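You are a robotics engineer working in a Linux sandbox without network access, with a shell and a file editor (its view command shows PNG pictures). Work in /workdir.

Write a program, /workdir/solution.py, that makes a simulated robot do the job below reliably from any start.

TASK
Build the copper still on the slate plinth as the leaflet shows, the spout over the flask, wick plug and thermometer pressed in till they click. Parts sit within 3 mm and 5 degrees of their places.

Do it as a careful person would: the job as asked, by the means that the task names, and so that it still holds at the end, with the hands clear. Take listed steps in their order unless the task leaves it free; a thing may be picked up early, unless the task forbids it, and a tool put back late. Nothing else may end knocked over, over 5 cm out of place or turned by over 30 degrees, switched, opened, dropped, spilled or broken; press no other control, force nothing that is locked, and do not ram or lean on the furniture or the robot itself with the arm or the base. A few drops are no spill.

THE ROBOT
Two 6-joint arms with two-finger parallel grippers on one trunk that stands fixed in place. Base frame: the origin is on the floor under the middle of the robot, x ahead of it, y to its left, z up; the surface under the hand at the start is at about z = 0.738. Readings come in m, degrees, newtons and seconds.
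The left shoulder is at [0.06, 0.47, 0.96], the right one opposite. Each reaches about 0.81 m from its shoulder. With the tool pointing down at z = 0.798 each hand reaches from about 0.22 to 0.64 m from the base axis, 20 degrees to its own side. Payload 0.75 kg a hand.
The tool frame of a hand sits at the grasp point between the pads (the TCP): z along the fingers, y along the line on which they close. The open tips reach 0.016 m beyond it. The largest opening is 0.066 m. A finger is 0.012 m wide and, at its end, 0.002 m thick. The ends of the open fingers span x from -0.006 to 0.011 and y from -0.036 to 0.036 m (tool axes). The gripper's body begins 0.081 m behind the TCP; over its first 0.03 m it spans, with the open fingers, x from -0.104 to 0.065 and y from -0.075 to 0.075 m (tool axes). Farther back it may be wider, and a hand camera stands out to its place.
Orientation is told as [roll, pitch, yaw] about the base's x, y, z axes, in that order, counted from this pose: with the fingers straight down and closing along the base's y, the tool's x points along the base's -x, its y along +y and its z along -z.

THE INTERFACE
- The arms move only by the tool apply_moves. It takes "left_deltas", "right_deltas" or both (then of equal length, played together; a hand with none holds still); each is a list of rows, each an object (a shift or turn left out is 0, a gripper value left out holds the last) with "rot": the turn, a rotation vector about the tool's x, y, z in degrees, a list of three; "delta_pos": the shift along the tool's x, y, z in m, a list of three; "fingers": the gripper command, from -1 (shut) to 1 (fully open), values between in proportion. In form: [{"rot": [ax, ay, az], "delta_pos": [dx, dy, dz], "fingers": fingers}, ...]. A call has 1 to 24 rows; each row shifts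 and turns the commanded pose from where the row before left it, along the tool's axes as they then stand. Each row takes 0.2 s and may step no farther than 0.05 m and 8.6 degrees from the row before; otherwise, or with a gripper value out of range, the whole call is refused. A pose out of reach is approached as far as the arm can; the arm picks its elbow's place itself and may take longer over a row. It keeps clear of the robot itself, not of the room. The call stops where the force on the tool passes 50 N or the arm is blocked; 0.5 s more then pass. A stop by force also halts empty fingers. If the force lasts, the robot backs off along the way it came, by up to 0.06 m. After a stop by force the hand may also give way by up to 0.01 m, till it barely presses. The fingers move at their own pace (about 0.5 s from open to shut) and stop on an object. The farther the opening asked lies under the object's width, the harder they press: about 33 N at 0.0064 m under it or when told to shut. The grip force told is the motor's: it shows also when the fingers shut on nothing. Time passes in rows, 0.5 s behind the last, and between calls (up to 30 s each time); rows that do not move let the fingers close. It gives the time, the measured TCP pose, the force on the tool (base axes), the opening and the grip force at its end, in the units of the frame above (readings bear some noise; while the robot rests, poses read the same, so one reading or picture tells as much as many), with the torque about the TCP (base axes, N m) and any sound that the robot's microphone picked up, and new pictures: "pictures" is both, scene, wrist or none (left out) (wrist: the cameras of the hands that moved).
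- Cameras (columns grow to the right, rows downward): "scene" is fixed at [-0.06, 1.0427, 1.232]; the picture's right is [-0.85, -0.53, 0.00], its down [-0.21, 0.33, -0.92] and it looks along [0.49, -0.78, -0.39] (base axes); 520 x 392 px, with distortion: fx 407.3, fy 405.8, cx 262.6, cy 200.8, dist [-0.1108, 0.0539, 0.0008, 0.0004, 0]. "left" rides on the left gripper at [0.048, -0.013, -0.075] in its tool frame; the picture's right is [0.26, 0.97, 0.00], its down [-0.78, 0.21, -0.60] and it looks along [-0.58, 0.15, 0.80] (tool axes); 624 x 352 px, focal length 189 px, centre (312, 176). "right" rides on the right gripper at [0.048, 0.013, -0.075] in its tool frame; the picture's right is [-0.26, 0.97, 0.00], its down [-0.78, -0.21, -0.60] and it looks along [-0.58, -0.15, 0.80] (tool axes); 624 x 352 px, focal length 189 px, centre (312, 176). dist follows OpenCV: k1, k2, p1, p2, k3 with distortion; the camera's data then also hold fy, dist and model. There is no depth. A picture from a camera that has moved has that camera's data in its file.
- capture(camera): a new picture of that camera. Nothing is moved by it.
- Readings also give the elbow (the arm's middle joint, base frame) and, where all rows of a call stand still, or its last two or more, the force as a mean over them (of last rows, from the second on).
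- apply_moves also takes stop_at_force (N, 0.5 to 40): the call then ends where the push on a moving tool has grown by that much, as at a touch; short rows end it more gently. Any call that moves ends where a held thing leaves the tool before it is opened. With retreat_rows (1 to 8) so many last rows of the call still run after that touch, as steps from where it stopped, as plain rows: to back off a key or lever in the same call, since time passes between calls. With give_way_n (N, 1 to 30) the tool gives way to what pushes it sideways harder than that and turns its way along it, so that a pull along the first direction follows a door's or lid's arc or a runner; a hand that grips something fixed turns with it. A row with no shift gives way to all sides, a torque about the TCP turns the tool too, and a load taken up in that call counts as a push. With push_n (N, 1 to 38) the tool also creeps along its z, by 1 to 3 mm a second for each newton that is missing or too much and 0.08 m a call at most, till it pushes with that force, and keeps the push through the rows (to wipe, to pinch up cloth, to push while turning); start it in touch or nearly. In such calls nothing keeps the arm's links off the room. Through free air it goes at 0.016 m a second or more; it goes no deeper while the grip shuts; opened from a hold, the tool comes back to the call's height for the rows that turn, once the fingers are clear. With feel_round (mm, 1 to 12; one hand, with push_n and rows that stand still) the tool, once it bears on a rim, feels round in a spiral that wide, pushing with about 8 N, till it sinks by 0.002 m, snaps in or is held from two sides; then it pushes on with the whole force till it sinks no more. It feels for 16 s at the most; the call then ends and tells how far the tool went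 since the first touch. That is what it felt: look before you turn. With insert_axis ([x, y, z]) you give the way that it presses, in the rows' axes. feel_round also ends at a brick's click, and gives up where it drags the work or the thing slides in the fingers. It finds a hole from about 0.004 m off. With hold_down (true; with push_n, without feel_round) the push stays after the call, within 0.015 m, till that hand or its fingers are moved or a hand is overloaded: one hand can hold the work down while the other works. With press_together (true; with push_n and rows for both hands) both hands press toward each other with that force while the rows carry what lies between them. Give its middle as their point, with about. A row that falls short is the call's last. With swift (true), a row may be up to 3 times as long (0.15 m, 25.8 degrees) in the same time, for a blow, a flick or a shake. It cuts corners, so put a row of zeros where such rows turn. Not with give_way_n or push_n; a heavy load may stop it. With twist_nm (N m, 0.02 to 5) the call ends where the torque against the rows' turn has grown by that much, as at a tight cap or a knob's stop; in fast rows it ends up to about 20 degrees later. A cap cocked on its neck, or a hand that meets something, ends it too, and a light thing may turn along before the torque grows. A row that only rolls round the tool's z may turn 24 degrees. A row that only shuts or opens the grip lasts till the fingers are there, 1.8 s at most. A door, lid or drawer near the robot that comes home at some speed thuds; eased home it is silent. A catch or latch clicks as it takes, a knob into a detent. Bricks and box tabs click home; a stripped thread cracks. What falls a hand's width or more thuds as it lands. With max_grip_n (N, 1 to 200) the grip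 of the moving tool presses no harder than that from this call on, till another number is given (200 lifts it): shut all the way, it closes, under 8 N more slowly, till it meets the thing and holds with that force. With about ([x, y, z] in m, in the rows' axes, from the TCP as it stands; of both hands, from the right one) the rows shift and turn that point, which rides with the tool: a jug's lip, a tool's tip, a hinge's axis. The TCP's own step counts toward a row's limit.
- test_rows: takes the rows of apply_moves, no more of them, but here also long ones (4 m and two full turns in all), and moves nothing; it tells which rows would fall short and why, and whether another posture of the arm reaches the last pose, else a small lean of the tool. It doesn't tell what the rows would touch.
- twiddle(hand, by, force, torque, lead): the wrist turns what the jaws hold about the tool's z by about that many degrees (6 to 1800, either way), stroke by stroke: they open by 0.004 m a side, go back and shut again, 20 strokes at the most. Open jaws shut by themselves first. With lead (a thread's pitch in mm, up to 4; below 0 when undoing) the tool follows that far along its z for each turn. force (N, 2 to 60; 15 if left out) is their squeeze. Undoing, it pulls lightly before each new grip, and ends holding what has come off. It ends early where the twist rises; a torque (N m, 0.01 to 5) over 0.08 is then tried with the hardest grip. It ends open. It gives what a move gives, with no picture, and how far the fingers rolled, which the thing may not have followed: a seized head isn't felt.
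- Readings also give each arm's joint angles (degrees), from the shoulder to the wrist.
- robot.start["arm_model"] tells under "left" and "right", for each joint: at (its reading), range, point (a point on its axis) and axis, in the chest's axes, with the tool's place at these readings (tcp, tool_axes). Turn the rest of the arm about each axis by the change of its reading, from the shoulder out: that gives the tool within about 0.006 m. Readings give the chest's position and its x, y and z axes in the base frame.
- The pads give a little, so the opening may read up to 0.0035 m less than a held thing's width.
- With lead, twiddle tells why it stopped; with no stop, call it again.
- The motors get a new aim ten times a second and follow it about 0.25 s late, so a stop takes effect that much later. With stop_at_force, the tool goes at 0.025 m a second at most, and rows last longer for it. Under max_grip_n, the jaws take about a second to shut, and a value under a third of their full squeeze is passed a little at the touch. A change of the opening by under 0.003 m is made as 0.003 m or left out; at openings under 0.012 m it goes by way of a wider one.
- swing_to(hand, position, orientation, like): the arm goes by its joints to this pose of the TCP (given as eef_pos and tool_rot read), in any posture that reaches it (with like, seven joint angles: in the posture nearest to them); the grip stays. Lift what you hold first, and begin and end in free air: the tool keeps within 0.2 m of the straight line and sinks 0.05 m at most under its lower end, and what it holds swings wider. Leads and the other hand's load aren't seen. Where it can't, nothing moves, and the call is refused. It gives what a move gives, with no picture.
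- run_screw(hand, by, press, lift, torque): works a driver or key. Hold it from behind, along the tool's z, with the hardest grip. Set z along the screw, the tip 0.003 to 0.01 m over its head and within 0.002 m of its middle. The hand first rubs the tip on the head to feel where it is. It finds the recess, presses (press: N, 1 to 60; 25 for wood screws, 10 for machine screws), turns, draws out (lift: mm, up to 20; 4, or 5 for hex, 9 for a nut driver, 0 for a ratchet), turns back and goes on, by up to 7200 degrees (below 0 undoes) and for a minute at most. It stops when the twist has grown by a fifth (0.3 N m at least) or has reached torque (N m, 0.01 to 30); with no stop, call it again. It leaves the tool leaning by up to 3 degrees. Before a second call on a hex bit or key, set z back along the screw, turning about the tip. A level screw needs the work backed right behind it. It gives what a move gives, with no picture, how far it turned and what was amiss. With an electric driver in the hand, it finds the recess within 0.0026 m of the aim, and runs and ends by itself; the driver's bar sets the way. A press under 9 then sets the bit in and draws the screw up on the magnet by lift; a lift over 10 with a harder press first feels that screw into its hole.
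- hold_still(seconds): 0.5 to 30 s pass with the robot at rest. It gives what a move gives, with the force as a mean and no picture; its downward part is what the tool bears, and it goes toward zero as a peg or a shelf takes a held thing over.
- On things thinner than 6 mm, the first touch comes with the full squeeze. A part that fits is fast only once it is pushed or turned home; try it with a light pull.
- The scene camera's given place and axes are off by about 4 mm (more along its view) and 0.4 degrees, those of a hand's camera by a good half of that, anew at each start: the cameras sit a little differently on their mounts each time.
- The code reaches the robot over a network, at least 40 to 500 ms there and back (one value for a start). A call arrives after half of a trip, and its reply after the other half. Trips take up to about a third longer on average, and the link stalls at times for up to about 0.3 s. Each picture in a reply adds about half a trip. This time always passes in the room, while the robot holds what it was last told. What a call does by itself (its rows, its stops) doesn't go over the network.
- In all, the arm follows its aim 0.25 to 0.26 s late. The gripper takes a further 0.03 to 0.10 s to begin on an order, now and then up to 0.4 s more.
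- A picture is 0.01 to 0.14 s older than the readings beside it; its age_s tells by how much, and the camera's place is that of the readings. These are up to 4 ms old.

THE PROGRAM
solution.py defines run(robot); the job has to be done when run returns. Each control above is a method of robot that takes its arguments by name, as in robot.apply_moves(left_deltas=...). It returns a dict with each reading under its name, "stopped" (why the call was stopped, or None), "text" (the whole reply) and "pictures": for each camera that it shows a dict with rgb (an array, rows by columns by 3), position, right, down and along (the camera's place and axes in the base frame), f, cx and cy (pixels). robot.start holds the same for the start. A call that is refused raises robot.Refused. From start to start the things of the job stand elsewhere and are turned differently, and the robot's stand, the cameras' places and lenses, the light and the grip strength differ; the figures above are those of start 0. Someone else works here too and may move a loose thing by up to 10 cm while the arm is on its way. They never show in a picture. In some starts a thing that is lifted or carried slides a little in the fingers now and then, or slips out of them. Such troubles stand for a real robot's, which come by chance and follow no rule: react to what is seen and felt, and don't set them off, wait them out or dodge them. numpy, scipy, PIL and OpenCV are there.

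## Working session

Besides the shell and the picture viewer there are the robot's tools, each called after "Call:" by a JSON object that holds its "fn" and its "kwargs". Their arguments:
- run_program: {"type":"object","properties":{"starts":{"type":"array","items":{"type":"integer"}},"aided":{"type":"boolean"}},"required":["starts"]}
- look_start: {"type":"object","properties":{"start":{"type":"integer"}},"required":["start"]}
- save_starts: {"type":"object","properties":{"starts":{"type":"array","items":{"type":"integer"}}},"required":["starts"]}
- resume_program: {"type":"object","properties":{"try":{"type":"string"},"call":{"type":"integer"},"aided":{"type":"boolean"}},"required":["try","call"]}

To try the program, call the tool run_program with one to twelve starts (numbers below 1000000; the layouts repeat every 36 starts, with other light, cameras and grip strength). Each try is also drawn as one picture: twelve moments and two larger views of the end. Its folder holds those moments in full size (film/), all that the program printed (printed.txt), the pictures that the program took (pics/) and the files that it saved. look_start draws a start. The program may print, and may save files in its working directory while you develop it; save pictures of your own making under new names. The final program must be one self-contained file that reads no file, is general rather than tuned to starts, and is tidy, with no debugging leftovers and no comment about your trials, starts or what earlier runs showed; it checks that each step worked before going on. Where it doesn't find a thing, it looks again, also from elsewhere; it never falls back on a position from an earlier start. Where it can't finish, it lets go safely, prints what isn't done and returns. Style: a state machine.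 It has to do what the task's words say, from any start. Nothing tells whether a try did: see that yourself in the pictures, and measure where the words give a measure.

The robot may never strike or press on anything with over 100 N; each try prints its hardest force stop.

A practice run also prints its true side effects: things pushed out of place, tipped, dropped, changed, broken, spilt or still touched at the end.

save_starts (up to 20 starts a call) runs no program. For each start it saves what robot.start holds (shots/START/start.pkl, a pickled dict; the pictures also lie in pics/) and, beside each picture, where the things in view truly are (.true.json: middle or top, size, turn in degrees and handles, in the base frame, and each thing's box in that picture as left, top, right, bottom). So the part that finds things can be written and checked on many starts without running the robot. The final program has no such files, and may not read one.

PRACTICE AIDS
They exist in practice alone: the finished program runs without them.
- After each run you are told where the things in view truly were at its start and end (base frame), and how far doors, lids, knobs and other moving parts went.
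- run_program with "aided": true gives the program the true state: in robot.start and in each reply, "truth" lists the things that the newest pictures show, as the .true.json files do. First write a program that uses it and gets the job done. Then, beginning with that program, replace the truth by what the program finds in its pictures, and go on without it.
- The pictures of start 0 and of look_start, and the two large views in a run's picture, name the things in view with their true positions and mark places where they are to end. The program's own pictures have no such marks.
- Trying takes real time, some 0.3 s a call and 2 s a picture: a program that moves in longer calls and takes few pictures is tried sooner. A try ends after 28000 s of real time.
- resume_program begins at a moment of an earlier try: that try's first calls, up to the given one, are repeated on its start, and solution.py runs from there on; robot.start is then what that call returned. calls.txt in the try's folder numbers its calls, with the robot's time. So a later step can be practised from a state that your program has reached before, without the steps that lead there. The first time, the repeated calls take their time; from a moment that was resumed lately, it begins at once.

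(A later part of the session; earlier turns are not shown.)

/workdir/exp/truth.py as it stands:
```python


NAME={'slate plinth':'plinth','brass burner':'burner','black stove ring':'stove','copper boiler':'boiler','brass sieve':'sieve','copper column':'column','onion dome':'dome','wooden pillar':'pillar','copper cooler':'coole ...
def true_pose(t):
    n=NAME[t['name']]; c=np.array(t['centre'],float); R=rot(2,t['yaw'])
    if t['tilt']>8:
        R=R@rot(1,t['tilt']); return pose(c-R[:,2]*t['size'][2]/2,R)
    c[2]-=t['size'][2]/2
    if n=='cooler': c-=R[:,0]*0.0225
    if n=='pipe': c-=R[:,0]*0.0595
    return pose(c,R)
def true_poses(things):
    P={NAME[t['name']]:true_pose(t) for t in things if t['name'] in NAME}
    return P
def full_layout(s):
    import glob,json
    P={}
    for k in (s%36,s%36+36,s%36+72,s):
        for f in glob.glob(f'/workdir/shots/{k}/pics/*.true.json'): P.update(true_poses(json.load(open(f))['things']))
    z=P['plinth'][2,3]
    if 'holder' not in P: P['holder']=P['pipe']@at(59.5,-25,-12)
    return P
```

View /workdir/runs/013_start18/film.png

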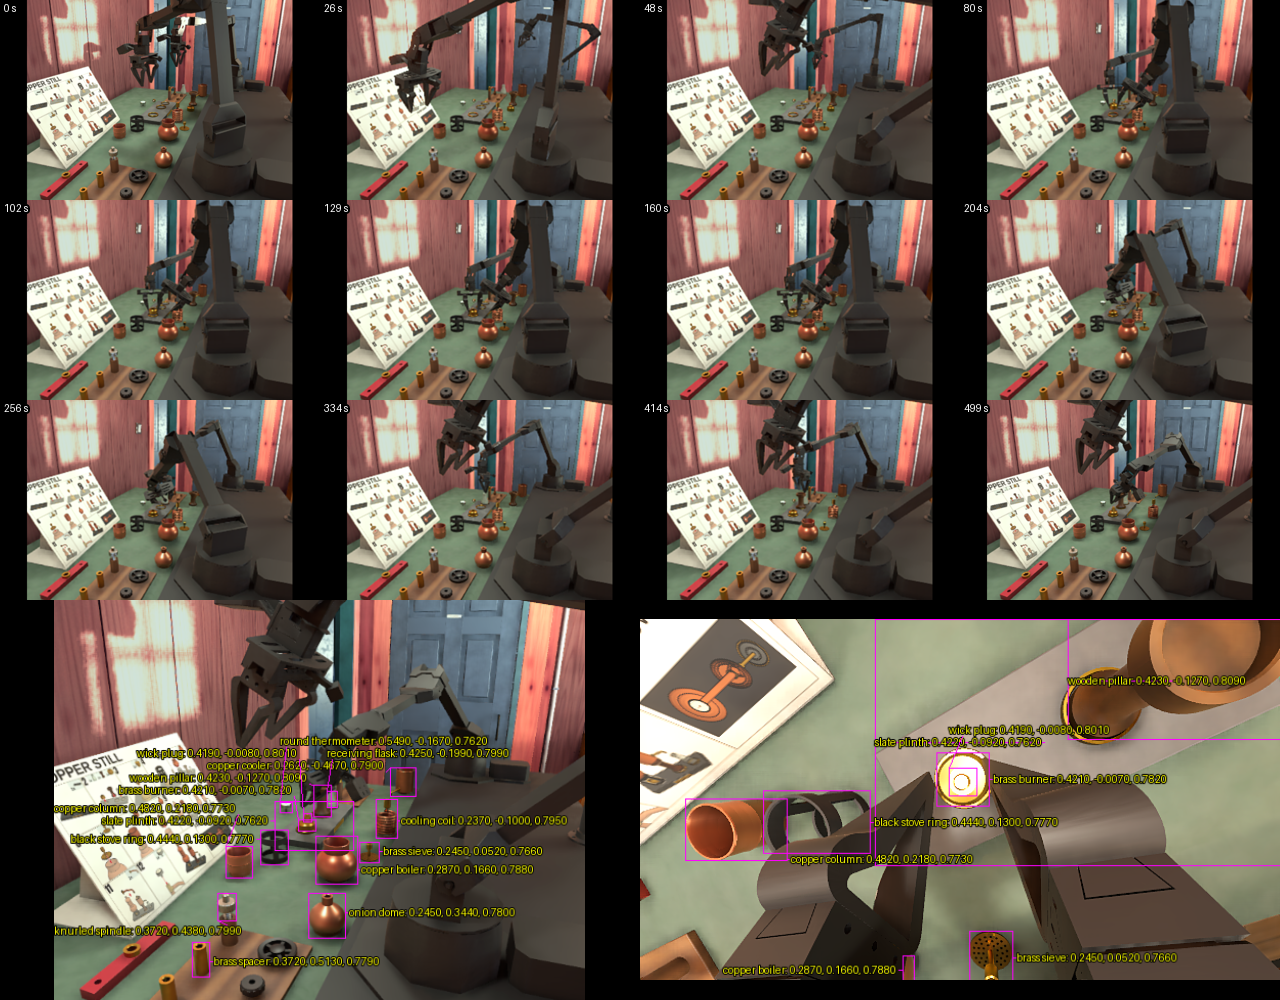

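```bash
cd /workdir && ls && wc -l src/* exp/devrun.py exp/truth.py && cat build.py && cat src/a_geom.py src/b_solids.py
```

```text
ba.py
ba0.py
ba0_005_start4.pkl
ba0_007_start7.pkl
ba0_010_start30.pkl
ba1.py
ba1_cams.pkl
build.py
dev.py
em.py
em2.py
exp
lab.py
lay.py
lst.py
mont.py
o1.txt
o2.txt
old
par.json
pics
plot_layouts.py
runs
shots
show.py
shp.py
solution.py
src
start0
t1.py
t10.py
t11.py
t12.py
t13.py
t14.py
t2.py
t3.py
t4.py
t5.py
t6.py
t7.py
t8.py
t9.py
v
   87 src/a_geom.py
  194 src/b_solids.py
   85 src/c_parts.py
  147 src/d_view.py
   83 src/e_fit.py
  257 src/f_arm.py
  212 src/g_world.py
  276 src/h_plan.py
  235 src/j_job.py
  131 exp/devrun.py
   22 exp/truth.py
 1729 total
import sys,glob
src=''.join(open(f).read() for f in sorted(glob.glob('/workdir/src/[a-z]_*.py')))
if sys.argv[1]!='final':
    src+=open('/workdir/exp/truth.py').read()+open('/workdir/exp/devrun.py').read().replace('#DEVOPTS','\n'.join(sys.argv[2:]))
open('/workdir/solution.py','w').write(src)
import math
from dataclasses import dataclass

import cv2
import numpy as np
from scipy.interpolate import CubicSpline
from scipy.sparse.csgraph import dijkstra
from scipy.spatial import cKDTree
from scipy.spatial.distance import cdist
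from scipy.spatial.transform import Rotation

MM = 1e-3
UP = np.array([0.0, 0.0, 1.0])


# ---------------------------------------------------------------- poses (4 x 4 matrices)

def unit(v):
    v = np.asarray(v, float)
    return v / np.maximum(np.linalg.norm(v, axis=-1, keepdims=True), 1e-12)


def wrap(degrees):
    return (degrees + 180.0) % 360.0 - 180.0


def pose(position=(0, 0, 0), rotation=None):
    T = np.eye(4)
    T[:3, 3] = position
    if rotation is not None:
        T[:3, :3] = rotation
    return T


def rot(axis, degrees):
    """Turn about the x, y or z axis (0, 1, 2); degrees may be an array."""
    a = np.radians(degrees)
    i, j = (axis + 1) % 3, (axis + 2) % 3
    R = np.zeros(np.shape(a) + (3, 3))
    R[..., axis, axis] = 1.0
    R[..., i, i] = R[..., j, j] = np.cos(a)
    R[..., j, i] = np.sin(a)
    R[..., i, j] = -np.sin(a)
    return R


def turn(rotvec):
    return cv2.Rodrigues(np.asarray(rotvec, float))[0]


def rotvec(R):
    return Rotation.from_matrix(R[:3, :3]).as_rotvec()


def turn_between(a, b):
    """The least turn that takes direction a to direction b."""
    axis = np.cross(a, b)
    angle = math.atan2(np.linalg.norm(axis), np.dot(a, b))
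    if np.linalg.norm(axis) < 1e-9:
        axis = np.cross(a, [0.6, 0.8, 0.0])
    return turn(unit(axis) * angle)


def angle_between(a, b):
    return math.degrees(math.atan2(np.linalg.norm(np.cross(a, b)), np.dot(a, b)))


def heading(v):
    return math.degrees(math.atan2(v[1], v[0]))


def inv(T):
    return pose(-T[:3, :3].T @ T[:3, 3], T[:3, :3].T)


def apply(T, points):
    return np.asarray(points) @ T[:3, :3].T + T[:3, 3]


def shifted(T, offset):
    return pose(T[:3, 3] + offset, T[:3, :3])


def nudged(T, step, pivot):
    """T shifted by step[:3] and turned by the rotation vector step[3:] about pivot."""
    R = turn(step[3:])
    return pose(pivot + step[:3] + R @ (T[:3, 3] - pivot), R @ T[:3, :3])


# ---------------------------------------------------------------- solids

def curve(*points, pieces=4):
    """A smooth run of profile points through the given ones."""
    points = np.array(points, float)
    s = np.r_[0, np.cumsum(np.linalg.norm(np.diff(points, axis=0), axis=1))]
    return CubicSpline(s, points)(np.linspace(0, s[-1], pieces * (len(points) - 1) + 1)).tolist()


def box_distance(points, low, high):
    out = np.maximum(low - points, points - high)
    return np.linalg.norm(np.maximum(out, 0), axis=-1) + np.minimum(out.max(-1), 0)


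class Lathe:
    """A solid of revolution. The profile (radius, height in mm) runs up its outside."""

    def __init__(self, stuff, profile, frame=None, rims=True, limbs=True):
        self.stuff, self.frame = stuff, np.eye(4) if frame is None else frame
        p = np.array(profile, float) * MM
        self.start, self.run = p[:-1], np.diff(p, axis=0)
        normal = unit(self.run[:, ::-1] * [1, -1])
        closed = np.allclose(p[0], p[-1])
        before = np.vstack([normal[-1 if closed else 0], normal])
        after = np.vstack([normal, normal[0 if closed else -1]])
        sharp = (before * after).sum(1) < math.cos(math.radians(28))
        mean = unit(before + after)
        points, normals = [], []
        for i, run in enumerate(self.run):
            count = max(1, int(np.linalg.norm(run) / (0.7 * MM)))
            s = (np.arange(count)[:, None] + 0.5) / count
            a, b = (normal[i] if sharp[k] else mean[k] for k in (i, i + 1))
            if np.linalg.norm(run) > 6 * MM:
                a = b = normal[i]
            points.append(p[i] + s * run)
            normals.append(unit(a + s * (b - a)))
        self.skin, self.skin_normal = np.vstack(points), np.vstack(normals)
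        self.limbs = limbs
        creases = [np.zeros((0, 9))]
        for i in np.flatnonzero(sharp[:len(p) - closed]) if rims else ():
            a = np.linspace(0, 2 * np.pi, max(24, int(p[i, 0] * 4.5 / MM)), endpoint=False)
            c, s, o = np.cos(a), np.sin(a), np.ones_like(a)
            creases.append(np.c_[p[i, 0] * c, p[i, 0] * s, p[i, 1] * o, -s, c, 0 * o,
                                 mean[i, 0] * c, mean[i, 0] * s, mean[i, 1] * o])
        self.creases = np.vstack(creases)

    def limb(self, eye):
        """Points where the smooth surface turns away from the eye, with their normals."""
        (r, z), (nr, nz) = self.skin.T, self.skin_normal.T
        with np.errstate(all="ignore"):
            c = (r - nz * (eye[2] - z) / nr) / math.hypot(eye[0], eye[1])
        k = np.flatnonzero((np.abs(c) < 1) & (nr > 0) & self.limbs)
        a = math.atan2(eye[1], eye[0]) + np.r_[np.arccos(c[k]), -np.arccos(c[k])]
        k = np.r_[k, k]
        return (np.c_[r[k] * np.cos(a), r[k] * np.sin(a), z[k]],
                np.c_[nr[k] * np.cos(a), nr[k] * np.sin(a), nz[k]])

    def hit(self, eye, rays):
        """How far along each ray the solid is met (inf where it is missed)."""
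        dz = np.where(np.abs(rays[:, 2:]) < 1e-5, 1e-5, rays[:, 2:])
        t0, t1 = (self.start[:, 1] - eye[2]) / dz, self.run[:, 1] / dz
        dd, od = (rays[:, :2] ** 2).sum(1, keepdims=True), rays[:, :2] @ eye[:2, None]
        r0, dr = self.start[:, 0], self.run[:, 0]
        a = dd * t1 * t1 - dr * dr
        b = t1 * (dd * t0 + od) - r0 * dr
        c = t0 * (dd * t0 + 2 * od) + eye[:2] @ eye[:2] - r0 * r0
        best = np.full(len(rays), np.inf)
        with np.errstate(all="ignore"):
            root = np.sqrt(b * b - a * c)
            for s in ((-b - root) / a, (-b + root) / a):
                t = t0 + s * t1
                best = np.minimum(best, np.where((s >= 0) & (s <= 1) & (t > 0), t, np.inf).min(1))
        return best

    def distance(self, points):
        """Distance from the surface, below zero inside."""
        r = np.hypot(points[:, :1], points[:, 1:2]) - self.start[:, 0]
        z = points[:, 2:] - self.start[:, 1]
        dr, dz = self.run.T
        s = np.clip((r * dr + z * dz) / (dr * dr + dz * dz), 0, 1)
        crossed = ((z > 0) != (z > dz)) & ((r * dz - z * dr) * dz < 0)
        return np.hypot(r - s * dr, z - s * dz).min(1) * np.where(crossed.sum(1) % 2, -1, 1)

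    def cloud(self, spacing):
        """Points spread over the surface, with their normals."""
        out = []
        stride = max(1, int(spacing / (0.7 * MM)))
        for (r, z), (nr, nz) in zip(self.skin[::stride], self.skin_normal[::stride]):
            a = np.linspace(0, 2 * np.pi, max(4, int(2 * np.pi * r / spacing)), endpoint=False) + z * 500
            out.append(np.c_[r * np.cos(a), r * np.sin(a), z + 0 * a, nr * np.cos(a), nr * np.sin(a), nz + 0 * a])
        return np.vstack(out)


class Block:
    """A box between two corners (mm)."""

    def __init__(self, stuff, low, high, frame=None, edges=(0, 1, 2)):
        self.stuff, self.frame = stuff, np.eye(4) if frame is None else frame
        self.low, self.high = np.array(low, float) * MM, np.array(high, float) * MM
        creases = [np.zeros((0, 9))]
        for k in edges:
            i, j = (k + 1) % 3, (k + 2) % 3
            count = max(2, int((self.high[k] - self.low[k]) / (1.5 * MM)))
            for si in (-1, 1):
                for sj in (-1, 1):
                    e = np.zeros((count, 9))
                    e[:, k] = np.linspace(self.low[k], self.high[k], count + 2)[1:-1]
                    e[:, i] = (self.high if si > 0 else self.low)[i]
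                    e[:, j] = (self.high if sj > 0 else self.low)[j]
                    e[:, 3 + k], e[:, 6 + i], e[:, 6 + j] = 1, si * 0.707, sj * 0.707
                    creases.append(e)
        self.creases = np.vstack(creases)

    def limb(self, eye):
        return np.zeros((0, 3)), np.zeros((0, 3))

    def hit(self, eye, rays):
        with np.errstate(all="ignore"):
            a, b = (self.low - eye) / rays, (self.high - eye) / rays
        near, far = np.minimum(a, b).max(1), np.maximum(a, b).min(1)
        return np.where((near <= far) & (near > 0), near, np.inf)

    def distance(self, points):
        return box_distance(points, self.low, self.high)

    def cloud(self, spacing):
        out = []
        for k in range(3):
            for side, sign in ((self.low, -1), (self.high, 1)):
                axes = [np.linspace(a, b, max(1, int((b - a) / spacing)) + 2)[1:-1]
                        for a, b in zip(self.low, self.high)]
                axes[k] = side[k:k + 1]
                p = np.stack(np.meshgrid(*axes), -1).reshape(-1, 3)
                out.append(np.c_[p, np.tile(sign * np.eye(3)[k], (len(p), 1))])
        return np.vstack(out)


def rod(stuff, radius, a, b, rims=False):
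    """A cylinder between two points (mm)."""
    a, b = np.array(a, float), np.array(b, float)
    length = np.linalg.norm(b - a)
    return Lathe(stuff, [(0, 0), (radius, 0), (radius, length), (0, length)],
                 pose(a * MM, turn_between(UP, b - a)), rims)


class Shape:
    """A rigid thing made of several solids, with its foot at z = 0."""

    def __init__(self, *solids, spacing=3):
        self.solids = solids
        clouds = [s.cloud(spacing * MM) for s in solids]
        self.points = np.vstack([apply(s.frame, c[:, :3]) for s, c in zip(solids, clouds)])
        self.normals = np.vstack([c[:, 3:] @ s.frame[:3, :3].T for s, c in zip(solids, clouds)])
        self.stuff = np.concatenate([np.full(len(c), s.stuff) for s, c in zip(solids, clouds)])
        self.low, self.high = self.points.min(0) - 0.5 * MM, self.points.max(0) + 0.5 * MM
        self.middle = (self.low + self.high) / 2
        self.radius = np.linalg.norm(self.points - self.middle, axis=1).max() + 3 * MM
        self.back = [inv(s.frame) for s in solids]
        self.creases = np.vstack([np.hstack([apply(s.frame, s.creases[:, :3]),
                                             s.creases[:, 3:6] @ s.frame[:3, :3].T,
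                                             s.creases[:, 6:] @ s.frame[:3, :3].T]) for s in solids])

    def outline(self, eye):
        """Edge points, normals of the planes through eye and edge, and outward directions."""
        p, tangent, out = self.creases[:, :3], self.creases[:, 3:6], self.creases[:, 6:]
        across = unit(np.cross(tangent, p - eye))
        across *= np.where((across * out).sum(1, keepdims=True) < 0, -1, 1)
        rows = [np.hstack([p, across, out])]
        for solid, back in zip(self.solids, self.back):
            p, n = solid.limb(apply(back, eye))
            n = n @ back[:3, :3]
            rows.append(np.hstack([apply(solid.frame, p), n, n]))
        rows = np.vstack(rows)
        return rows[:, :3], rows[:, 3:6], rows[:, 6:]

    def hit(self, eye, rays):
        """How far along each unit ray the thing is met (inf where it is missed)."""
        to = self.middle - eye
        near = np.flatnonzero(to @ to - (rays @ to) ** 2 < self.radius ** 2)
        depth = np.full(len(rays), np.inf)
        if len(near):
            depth[near] = np.min([s.hit(apply(back, eye), rays[near] @ back[:3, :3].T)
                                  for s, back in zip(self.solids, self.back)], axis=0)
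        return depth

    def distance(self, points, beyond):
        """Distance from the surface; where it is beyond the given values, a lower bound."""
        d = box_distance(points, self.low, self.high)
        near = d < beyond
        if near.any():
            d[near] = np.min([s.distance(apply(back, points[near])) for s, back in zip(self.solids, self.back)], axis=0)
        return d
```

```bash
cd /workdir && cat src/c_parts.py src/d_view.py
```

```text
# ---------------------------------------------------------------- the kit (sizes in mm)

COPPER, BRASS, IRON, WOOD, SLATE, GLASS, WHITE, STEEL, BOARD = range(9)
SLAB, BURNER_RING, PILLAR_RING, FLASK_RING, PIPE_SPAN = 22.0, -85.2, 35.0, 107.6, 120.0


def at(x=0.0, y=0.0, z=0.0, rotation=None):
    return pose(np.array([x, y, z]) * MM, rotation)


def hoop(stuff, inner, outer, low, high, frame=None, **edges):
    return Lathe(stuff, [(inner, low), (outer, low), (outer, high), (inner, high), (inner, low)], frame, **edges)


SHAPES = {
    "plinth": Shape(Block(SLATE, (-150, -60, 6), (150, 60, SLAB)),
                    *[hoop(BRASS, r, r + 5, SLAB, 27, at(x))
                      for x, r in ((BURNER_RING, 21.5), (PILLAR_RING, 23.9), (FLASK_RING, 20.9))]),
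    "holder": Shape(Block(BOARD, (-100, -50, 0), (100, 50, 8)),
                    *[hoop(BOARD, 4.9, 9.9, 8, top, at(x, 25)) for x, top in ((-60, 66), (60, 22))]),
    "leaflet": Shape(Block(WHITE, (-210, -2, 0), (210, 0, 326), at(0, -96, 0, rot(0, -36))), spacing=12),
    "burner": Shape(Lathe(BRASS, [(0, 0), (20.1, 0), (21, 18.5), (18.4, 23.4), (9.4, 23.4), (9.4, 28), (6.1, 28),
                                  (5, 27), (5, 16), (0, 16)])),
    "flask": Shape(Lathe(GLASS, [(0, 0), (20.6, 0), (21, 9.3), (17.5, 26), (11.3, 42.4), (12.5, 62), (0, 62)])),
    "pillar": Shape(Lathe(WOOD, [(0, 0), (23.9, 0), (23.9, 8.9), (13.8, 19.9), (13.8, 60.6), (26, 70.4), (26, 82),
                                 (20.8, 82), (20.8, 74.5), (0, 74.5)])),
    "wick": Shape(Lathe(BRASS, [(0, 0), (5, 0), (5, 8), (9.5, 8), (9.5, 18), (0, 18)]),
                  Lathe(WHITE, [(0, 18), (3, 18), (3, 26), (0, 26)]), spacing=1.5),
    "stove": Shape(hoop(IRON, 27.6, 29.5, 0, 9.8), hoop(IRON, 27.5, 30, 44.8, 58),
                   hoop(IRON, 27.7, 29.4, 9.8, 44.8, rims=False, limbs=False)),
    "boiler": Shape(Lathe(COPPER, [(0, 0), (24.1, 0), (24.1, 4.7),
                                   *curve((30.2, 4.7), (39.9, 19), (42, 33.5), (36.6, 50), (26.2, 60.4), pieces=3),
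                                   (26.2, 80), (24.7, 80), (24.7, 60), (19.4, 60), (19.4, 10), (0, 10)])),
    "sieve": Shape(Lathe(BRASS, [(0, 0), (22.5, 0), (22.5, 2.7), (2.8, 2.7), (2.8, 22.8), (6.1, 22.8), (6.1, 35),
                                 (0, 35)]), spacing=2),
    "column": Shape(Lathe(COPPER, [(20.3, 0), (22.7, 0), (22.7, 9.6), (26, 9.6), (26, 50), (24.2, 50), (24.2, 11.2),
                                   (20.3, 11.2), (20.3, 0)])),
    "dome": Shape(Lathe(COPPER, [(0, 0), (23.2, 0), (23.2, 8.2),
                                 *curve((25.4, 8.2), (30, 22.4), (25.4, 36), (13, 45), (9.2, 50.8), pieces=3),
                                 (9.2, 64), (5, 64), (5, 50), (0, 50)])),
    "cooler": Shape(Lathe(COPPER, [(0, 0), (19, 0), (19, 9), (29.6, 9), (29.6, 79.9), (30.5, 81.4), (30.5, 83),
                                   (27.9, 83), (27.9, 12.8), (0, 12.8)]),
                    rod(BRASS, 2.5, (29.6, 0, 20.6), (70.3, 0, 17.9)), rod(BRASS, 2.5, (70.3, 0, 17.9), (72.4, 0, 6.3))),
    "coil": Shape(hoop(COPPER, 21.5, 25.6, 0, 60.1),
                  Lathe(BRASS, [(0, 77.6), (9.1, 77.6), (9.1, 94), (5.5, 94), (5.5, 80), (0, 80)])),
    "pipe": Shape(Lathe(BRASS, [(0, 42), (4, 42), (4, 54), (9, 54), (9, 82), (3.9, 82), (3.9, 68), (0, 68)]),
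                  rod(BRASS, 6.3, (8, 0, 62.2), (16.8, 0, 62.2)), rod(COPPER, 5.8, (16.8, 0, 62.2), (49.7, 0, 66.1)),
                  rod(COPPER, 5.8, (49.7, 0, 66.1), (106.8, 0, 50.4)), rod(COPPER, 5.8, (106.8, 0, 50.4), (118.4, 0, 20.2)),
                  Lathe(BRASS, [(0, 0), (4, 0), (4, 11.5), (7.1, 11.5), (7.1, 20.2), (0, 20.2)], at(PIPE_SPAN))),
    "thermometer": Shape(Lathe(STEEL, [(0, 0), (3.4, 0), (3.4, 13.9), (16, 13.9), (16, 27), (0, 27)]), spacing=2),
}


@dataclass
class Step:
    """One step of the leaflet: where a part goes and how it is held."""
    name: str
    base: str               # the part that it sits on
    seat: np.ndarray        # its pose on that part
    depth: float            # how far it goes down into its seat
    over: float             # how far it goes down past other parts before that
    width: float            # its width where it is gripped
    band: float             # the height at which it is gripped
    reach: float            # how far the finger tips go past that place
    keyed: bool = False     # its turn about the upright matters
    clicks: bool = False


STEPS = [
    Step("burner", "plinth", at(BURNER_RING, 0, SLAB), 5, 0, 42, 14, 5),
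    Step("flask", "plinth", at(FLASK_RING, 0, SLAB), 5, 0, 23, 54, 9),
    Step("pillar", "plinth", at(PILLAR_RING, 0, SLAB), 5, 0, 52, 76, 12),
    Step("wick", "burner", at(z=20), 8, 0, 19, 14, 4, clicks=True),
    Step("stove", "plinth", at(BURNER_RING, 0, SLAB), 5, 41, 60, 51, 12),
    Step("boiler", "stove", at(z=52), 6, 0, 52, 71, 8),
    Step("sieve", "boiler", at(z=60), 20, 0, 12, 29, 8),
    Step("column", "boiler", at(z=70.4), 9.6, 15, 52, 38, 14),
    Step("dome", "column", at(z=41.8), 8, 0, 18, 58, 6),
    Step("cooler", "pillar", at(z=74), 8, 0, 60, 66, 14, keyed=True),
    Step("coil", "cooler", at(z=12.8), 70, 0, 18, 86, 8),
    Step("pipe", "dome", at(z=10), 12, 0, 18, 76, 6, keyed=True),
    Step("thermometer", "pipe", at(z=68.1), 14, 0, 32, 20.5, 9, clicks=True),
]


# ---------------------------------------------------------------- pictures

def sample(image, u, v):
    return cv2.remap(image, u.astype(np.float32), v.astype(np.float32), cv2.INTER_LINEAR,
                     borderMode=cv2.BORDER_REPLICATE)


class View:
    """A hand camera's picture, with the camera's pose and the maps that models are matched with."""

    def __init__(self, picture, camera, hands=()):
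        self.rgb, self.camera = picture["rgb"], camera
        self.f, self.centre = picture["f"] * 1.003, np.array([picture["cx"], picture["cy"]]) - 0.5
        self.size = np.array(self.rgb.shape[1::-1])
        blind = np.zeros(self.rgb.shape[:2], np.uint8)
        for piece in hands:
            local = apply(inv(camera), piece)
            if local[:, 2].mean() > 0.012:
                cv2.fillConvexPoly(blind, cv2.convexHull(np.round(self.pixels(local)).astype(np.int32)), 1)
        self.clear = np.minimum(cv2.distanceTransform(1 - blind, cv2.DIST_L2, 3), 99)
        smooth = cv2.GaussianBlur(self.rgb.astype(np.float32), (0, 0), 0.7)
        self.smooth = smooth
        grey = smooth.mean(2)
        level = cv2.GaussianBlur(grey, (0, 0), 2.0) + 14.0
        r, g, b = cv2.split(smooth)
        soft = cv2.GaussianBlur(smooth, (0, 0), 1.5) + 14.0
        slopes = []
        for dx, dy in ((1, 0), (0, 1)):
            d = cv2.Sobel(smooth, cv2.CV_32F, dx, dy, scale=1 / 8)
            rel = d / soft
            slopes.append(cv2.merge([0.7 * d.mean(2) / level, 1.3 * (rel[..., 0] - rel[..., 1]),
                                     0.7 * (rel[..., 2] - rel[..., 1])]))
        self.gx, self.gy = slopes
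        xx, yy, xy = (self.gx ** 2).sum(2), (self.gy ** 2).sum(2), (self.gx * self.gy).sum(2)
        power = xx + yy
        self.grain = max(0.006, 1.6 * math.sqrt(np.percentile(power[self.clear > 4], 40)))
        scale = 1.6 * cv2.GaussianBlur(power, (0, 0), 1.6) + (2 * self.grain) ** 2
        self.ridges = cv2.merge([(xx - yy) / scale, 2 * xy / scale]) * (self.clear > 3)[..., None]
        self._blurred = {}

    def pixels(self, points):
        """Picture coordinates of points given in the camera's frame."""
        return points[..., :2] / np.maximum(points[..., 2:], 0.004) * self.f + self.centre

    def rays(self, uv):
        """Unit rays through pixels, in the base frame."""
        return unit(np.c_[(uv - self.centre) / self.f, np.ones(len(uv))]) @ self.camera[:3, :3].T

    def look_up(self, image, uv, outside=0):
        """Nearest-pixel values of a map at picture coordinates."""
        ij = np.round(uv).astype(np.int32)
        inside = ((ij >= 0) & (ij < self.size)).all(-1)
        values = image[ij[..., 1] * inside, ij[..., 0] * inside]
        values[~inside] = outside
        return values

    def blurred(self, sigma):
        if sigma not in self._blurred:
            self._blurred[sigma] = cv2.GaussianBlur(self.ridges, (0, 0), sigma) * math.hypot(1, sigma / 1.2)
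        return self._blurred[sigma]


@dataclass
class Body:
    """A thing with a pose in the base frame."""
    name: str
    shape: Shape
    T: np.ndarray

    def at(self, T):
        return Body(self.name, self.shape, T)

    @property
    def middle(self):
        return apply(self.T, self.shape.middle)

    def hit(self, eye, rays):
        return self.shape.hit(apply(inv(self.T), eye), rays @ self.T[:3, :3])


def hidden(eye, points, bodies):
    """Which points lie behind any of the bodies."""
    reach = np.linalg.norm(points - eye, axis=1)
    rays = (points - eye) / reach[:, None]
    out = np.zeros(len(points), bool)
    for body in bodies:
        out |= body.hit(eye, rays) < reach
    return out


class Edges:
    """The edges of a body that a view should show."""

    def __init__(self, view, body, others=(), cell=2.5):
        eye, back = view.camera[:3, 3], inv(view.camera)
        points, across, out = body.shape.outline(apply(inv(body.T), eye))
        points, across, out = apply(body.T, points), across @ body.T[:3, :3].T, out @ body.T[:3, :3].T
        local = apply(back, points)
        uv = view.pixels(local)
        inside = (local[:, 2] > 0.015) & ((uv > 2) & (uv < view.size - 3)).all(1)
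        k = np.flatnonzero(inside & (view.look_up(view.clear, uv) > 4))
        flat = (across @ view.camera[:3, :3])[:, :2]
        key = np.c_[uv[k] // cell, (local[k, 2] // 0.01), flat[k, 0] > 0] @ [1, 1e3, 1e6, 1e9]
        k = k[np.unique(key, return_index=True)[1]]
        k = k[~hidden(eye, points[k] + 0.35 * MM * out[k], [body, *others])]
        self.points, self.across, self.uv, self.normal = points[k], across[k], uv[k], unit(flat[k])
        self.gain = view.f / (local[k, 2] * np.maximum(np.linalg.norm(flat[k], axis=1), 0.1))

    def __len__(self):
        return len(self.points)

    def doubled(self):
        n = self.normal
        return np.c_[n[:, 0] ** 2 - n[:, 1] ** 2, 2 * n[:, 0] * n[:, 1]]

    def strength(self, view, reach):
        """The picture's edge strength along each normal, in half pixels out to reach."""
        steps = np.arange(-reach, reach + 0.1, 0.5)
        n = self.normal
        u, v = (self.uv[:, k:k + 1] + n[:, k:k + 1] * steps for k in (0, 1))
        nx, ny = n[:, :1, None], n[:, 1:, None]
        gx = sum(sample(view.gx, u - s * n[:, 1:], v + s * n[:, :1]) for s in (-1, 0, 1)) / 3
        gy = sum(sample(view.gy, u - s * n[:, 1:], v + s * n[:, :1]) for s in (-1, 0, 1)) / 3
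        along, aside = ((gx * nx + gy * ny) ** 2).sum(2), ((gy * nx - gx * ny) ** 2).sum(2)
        return steps, np.sqrt(np.maximum(along - 2 * aside, 0)) * (sample(view.clear, u, v) > 2.5)

    def peaks(self, view, reach):
        """Offsets and weights of the strength's peaks along each normal."""
        steps, e = self.strength(view, reach)
        a, b, c = e[:, :-2], e[:, 1:-1], e[:, 2:]
        peak = (b > a) & (b >= c)
        offset = steps[1:-1] + 0.25 * (c - a) / np.maximum(2 * b - a - c, 1e-9) * peak
        weight = peak * b * b / (b * b + (2 * view.grain) ** 2) * (b / (e.max(1, keepdims=True) + 1e-9)) ** 0.5
        best = np.argsort(-weight, axis=1)[:, :4]
        return np.take_along_axis(offset, best, 1), np.take_along_axis(weight, best, 1)

    def support(self, view):
        """How well each edge point is borne out by the picture, 0 to 1."""
        if not len(self):
            return np.zeros(0)
        offset, weight = self.peaks(view, 3)
        return (weight * np.exp(-0.5 * (offset / 0.8) ** 2)).max(1)

    def jacobian(self, pivot):
        return self.gain[:, None] * np.c_[self.across, np.cross(self.points - pivot, self.across)]
```

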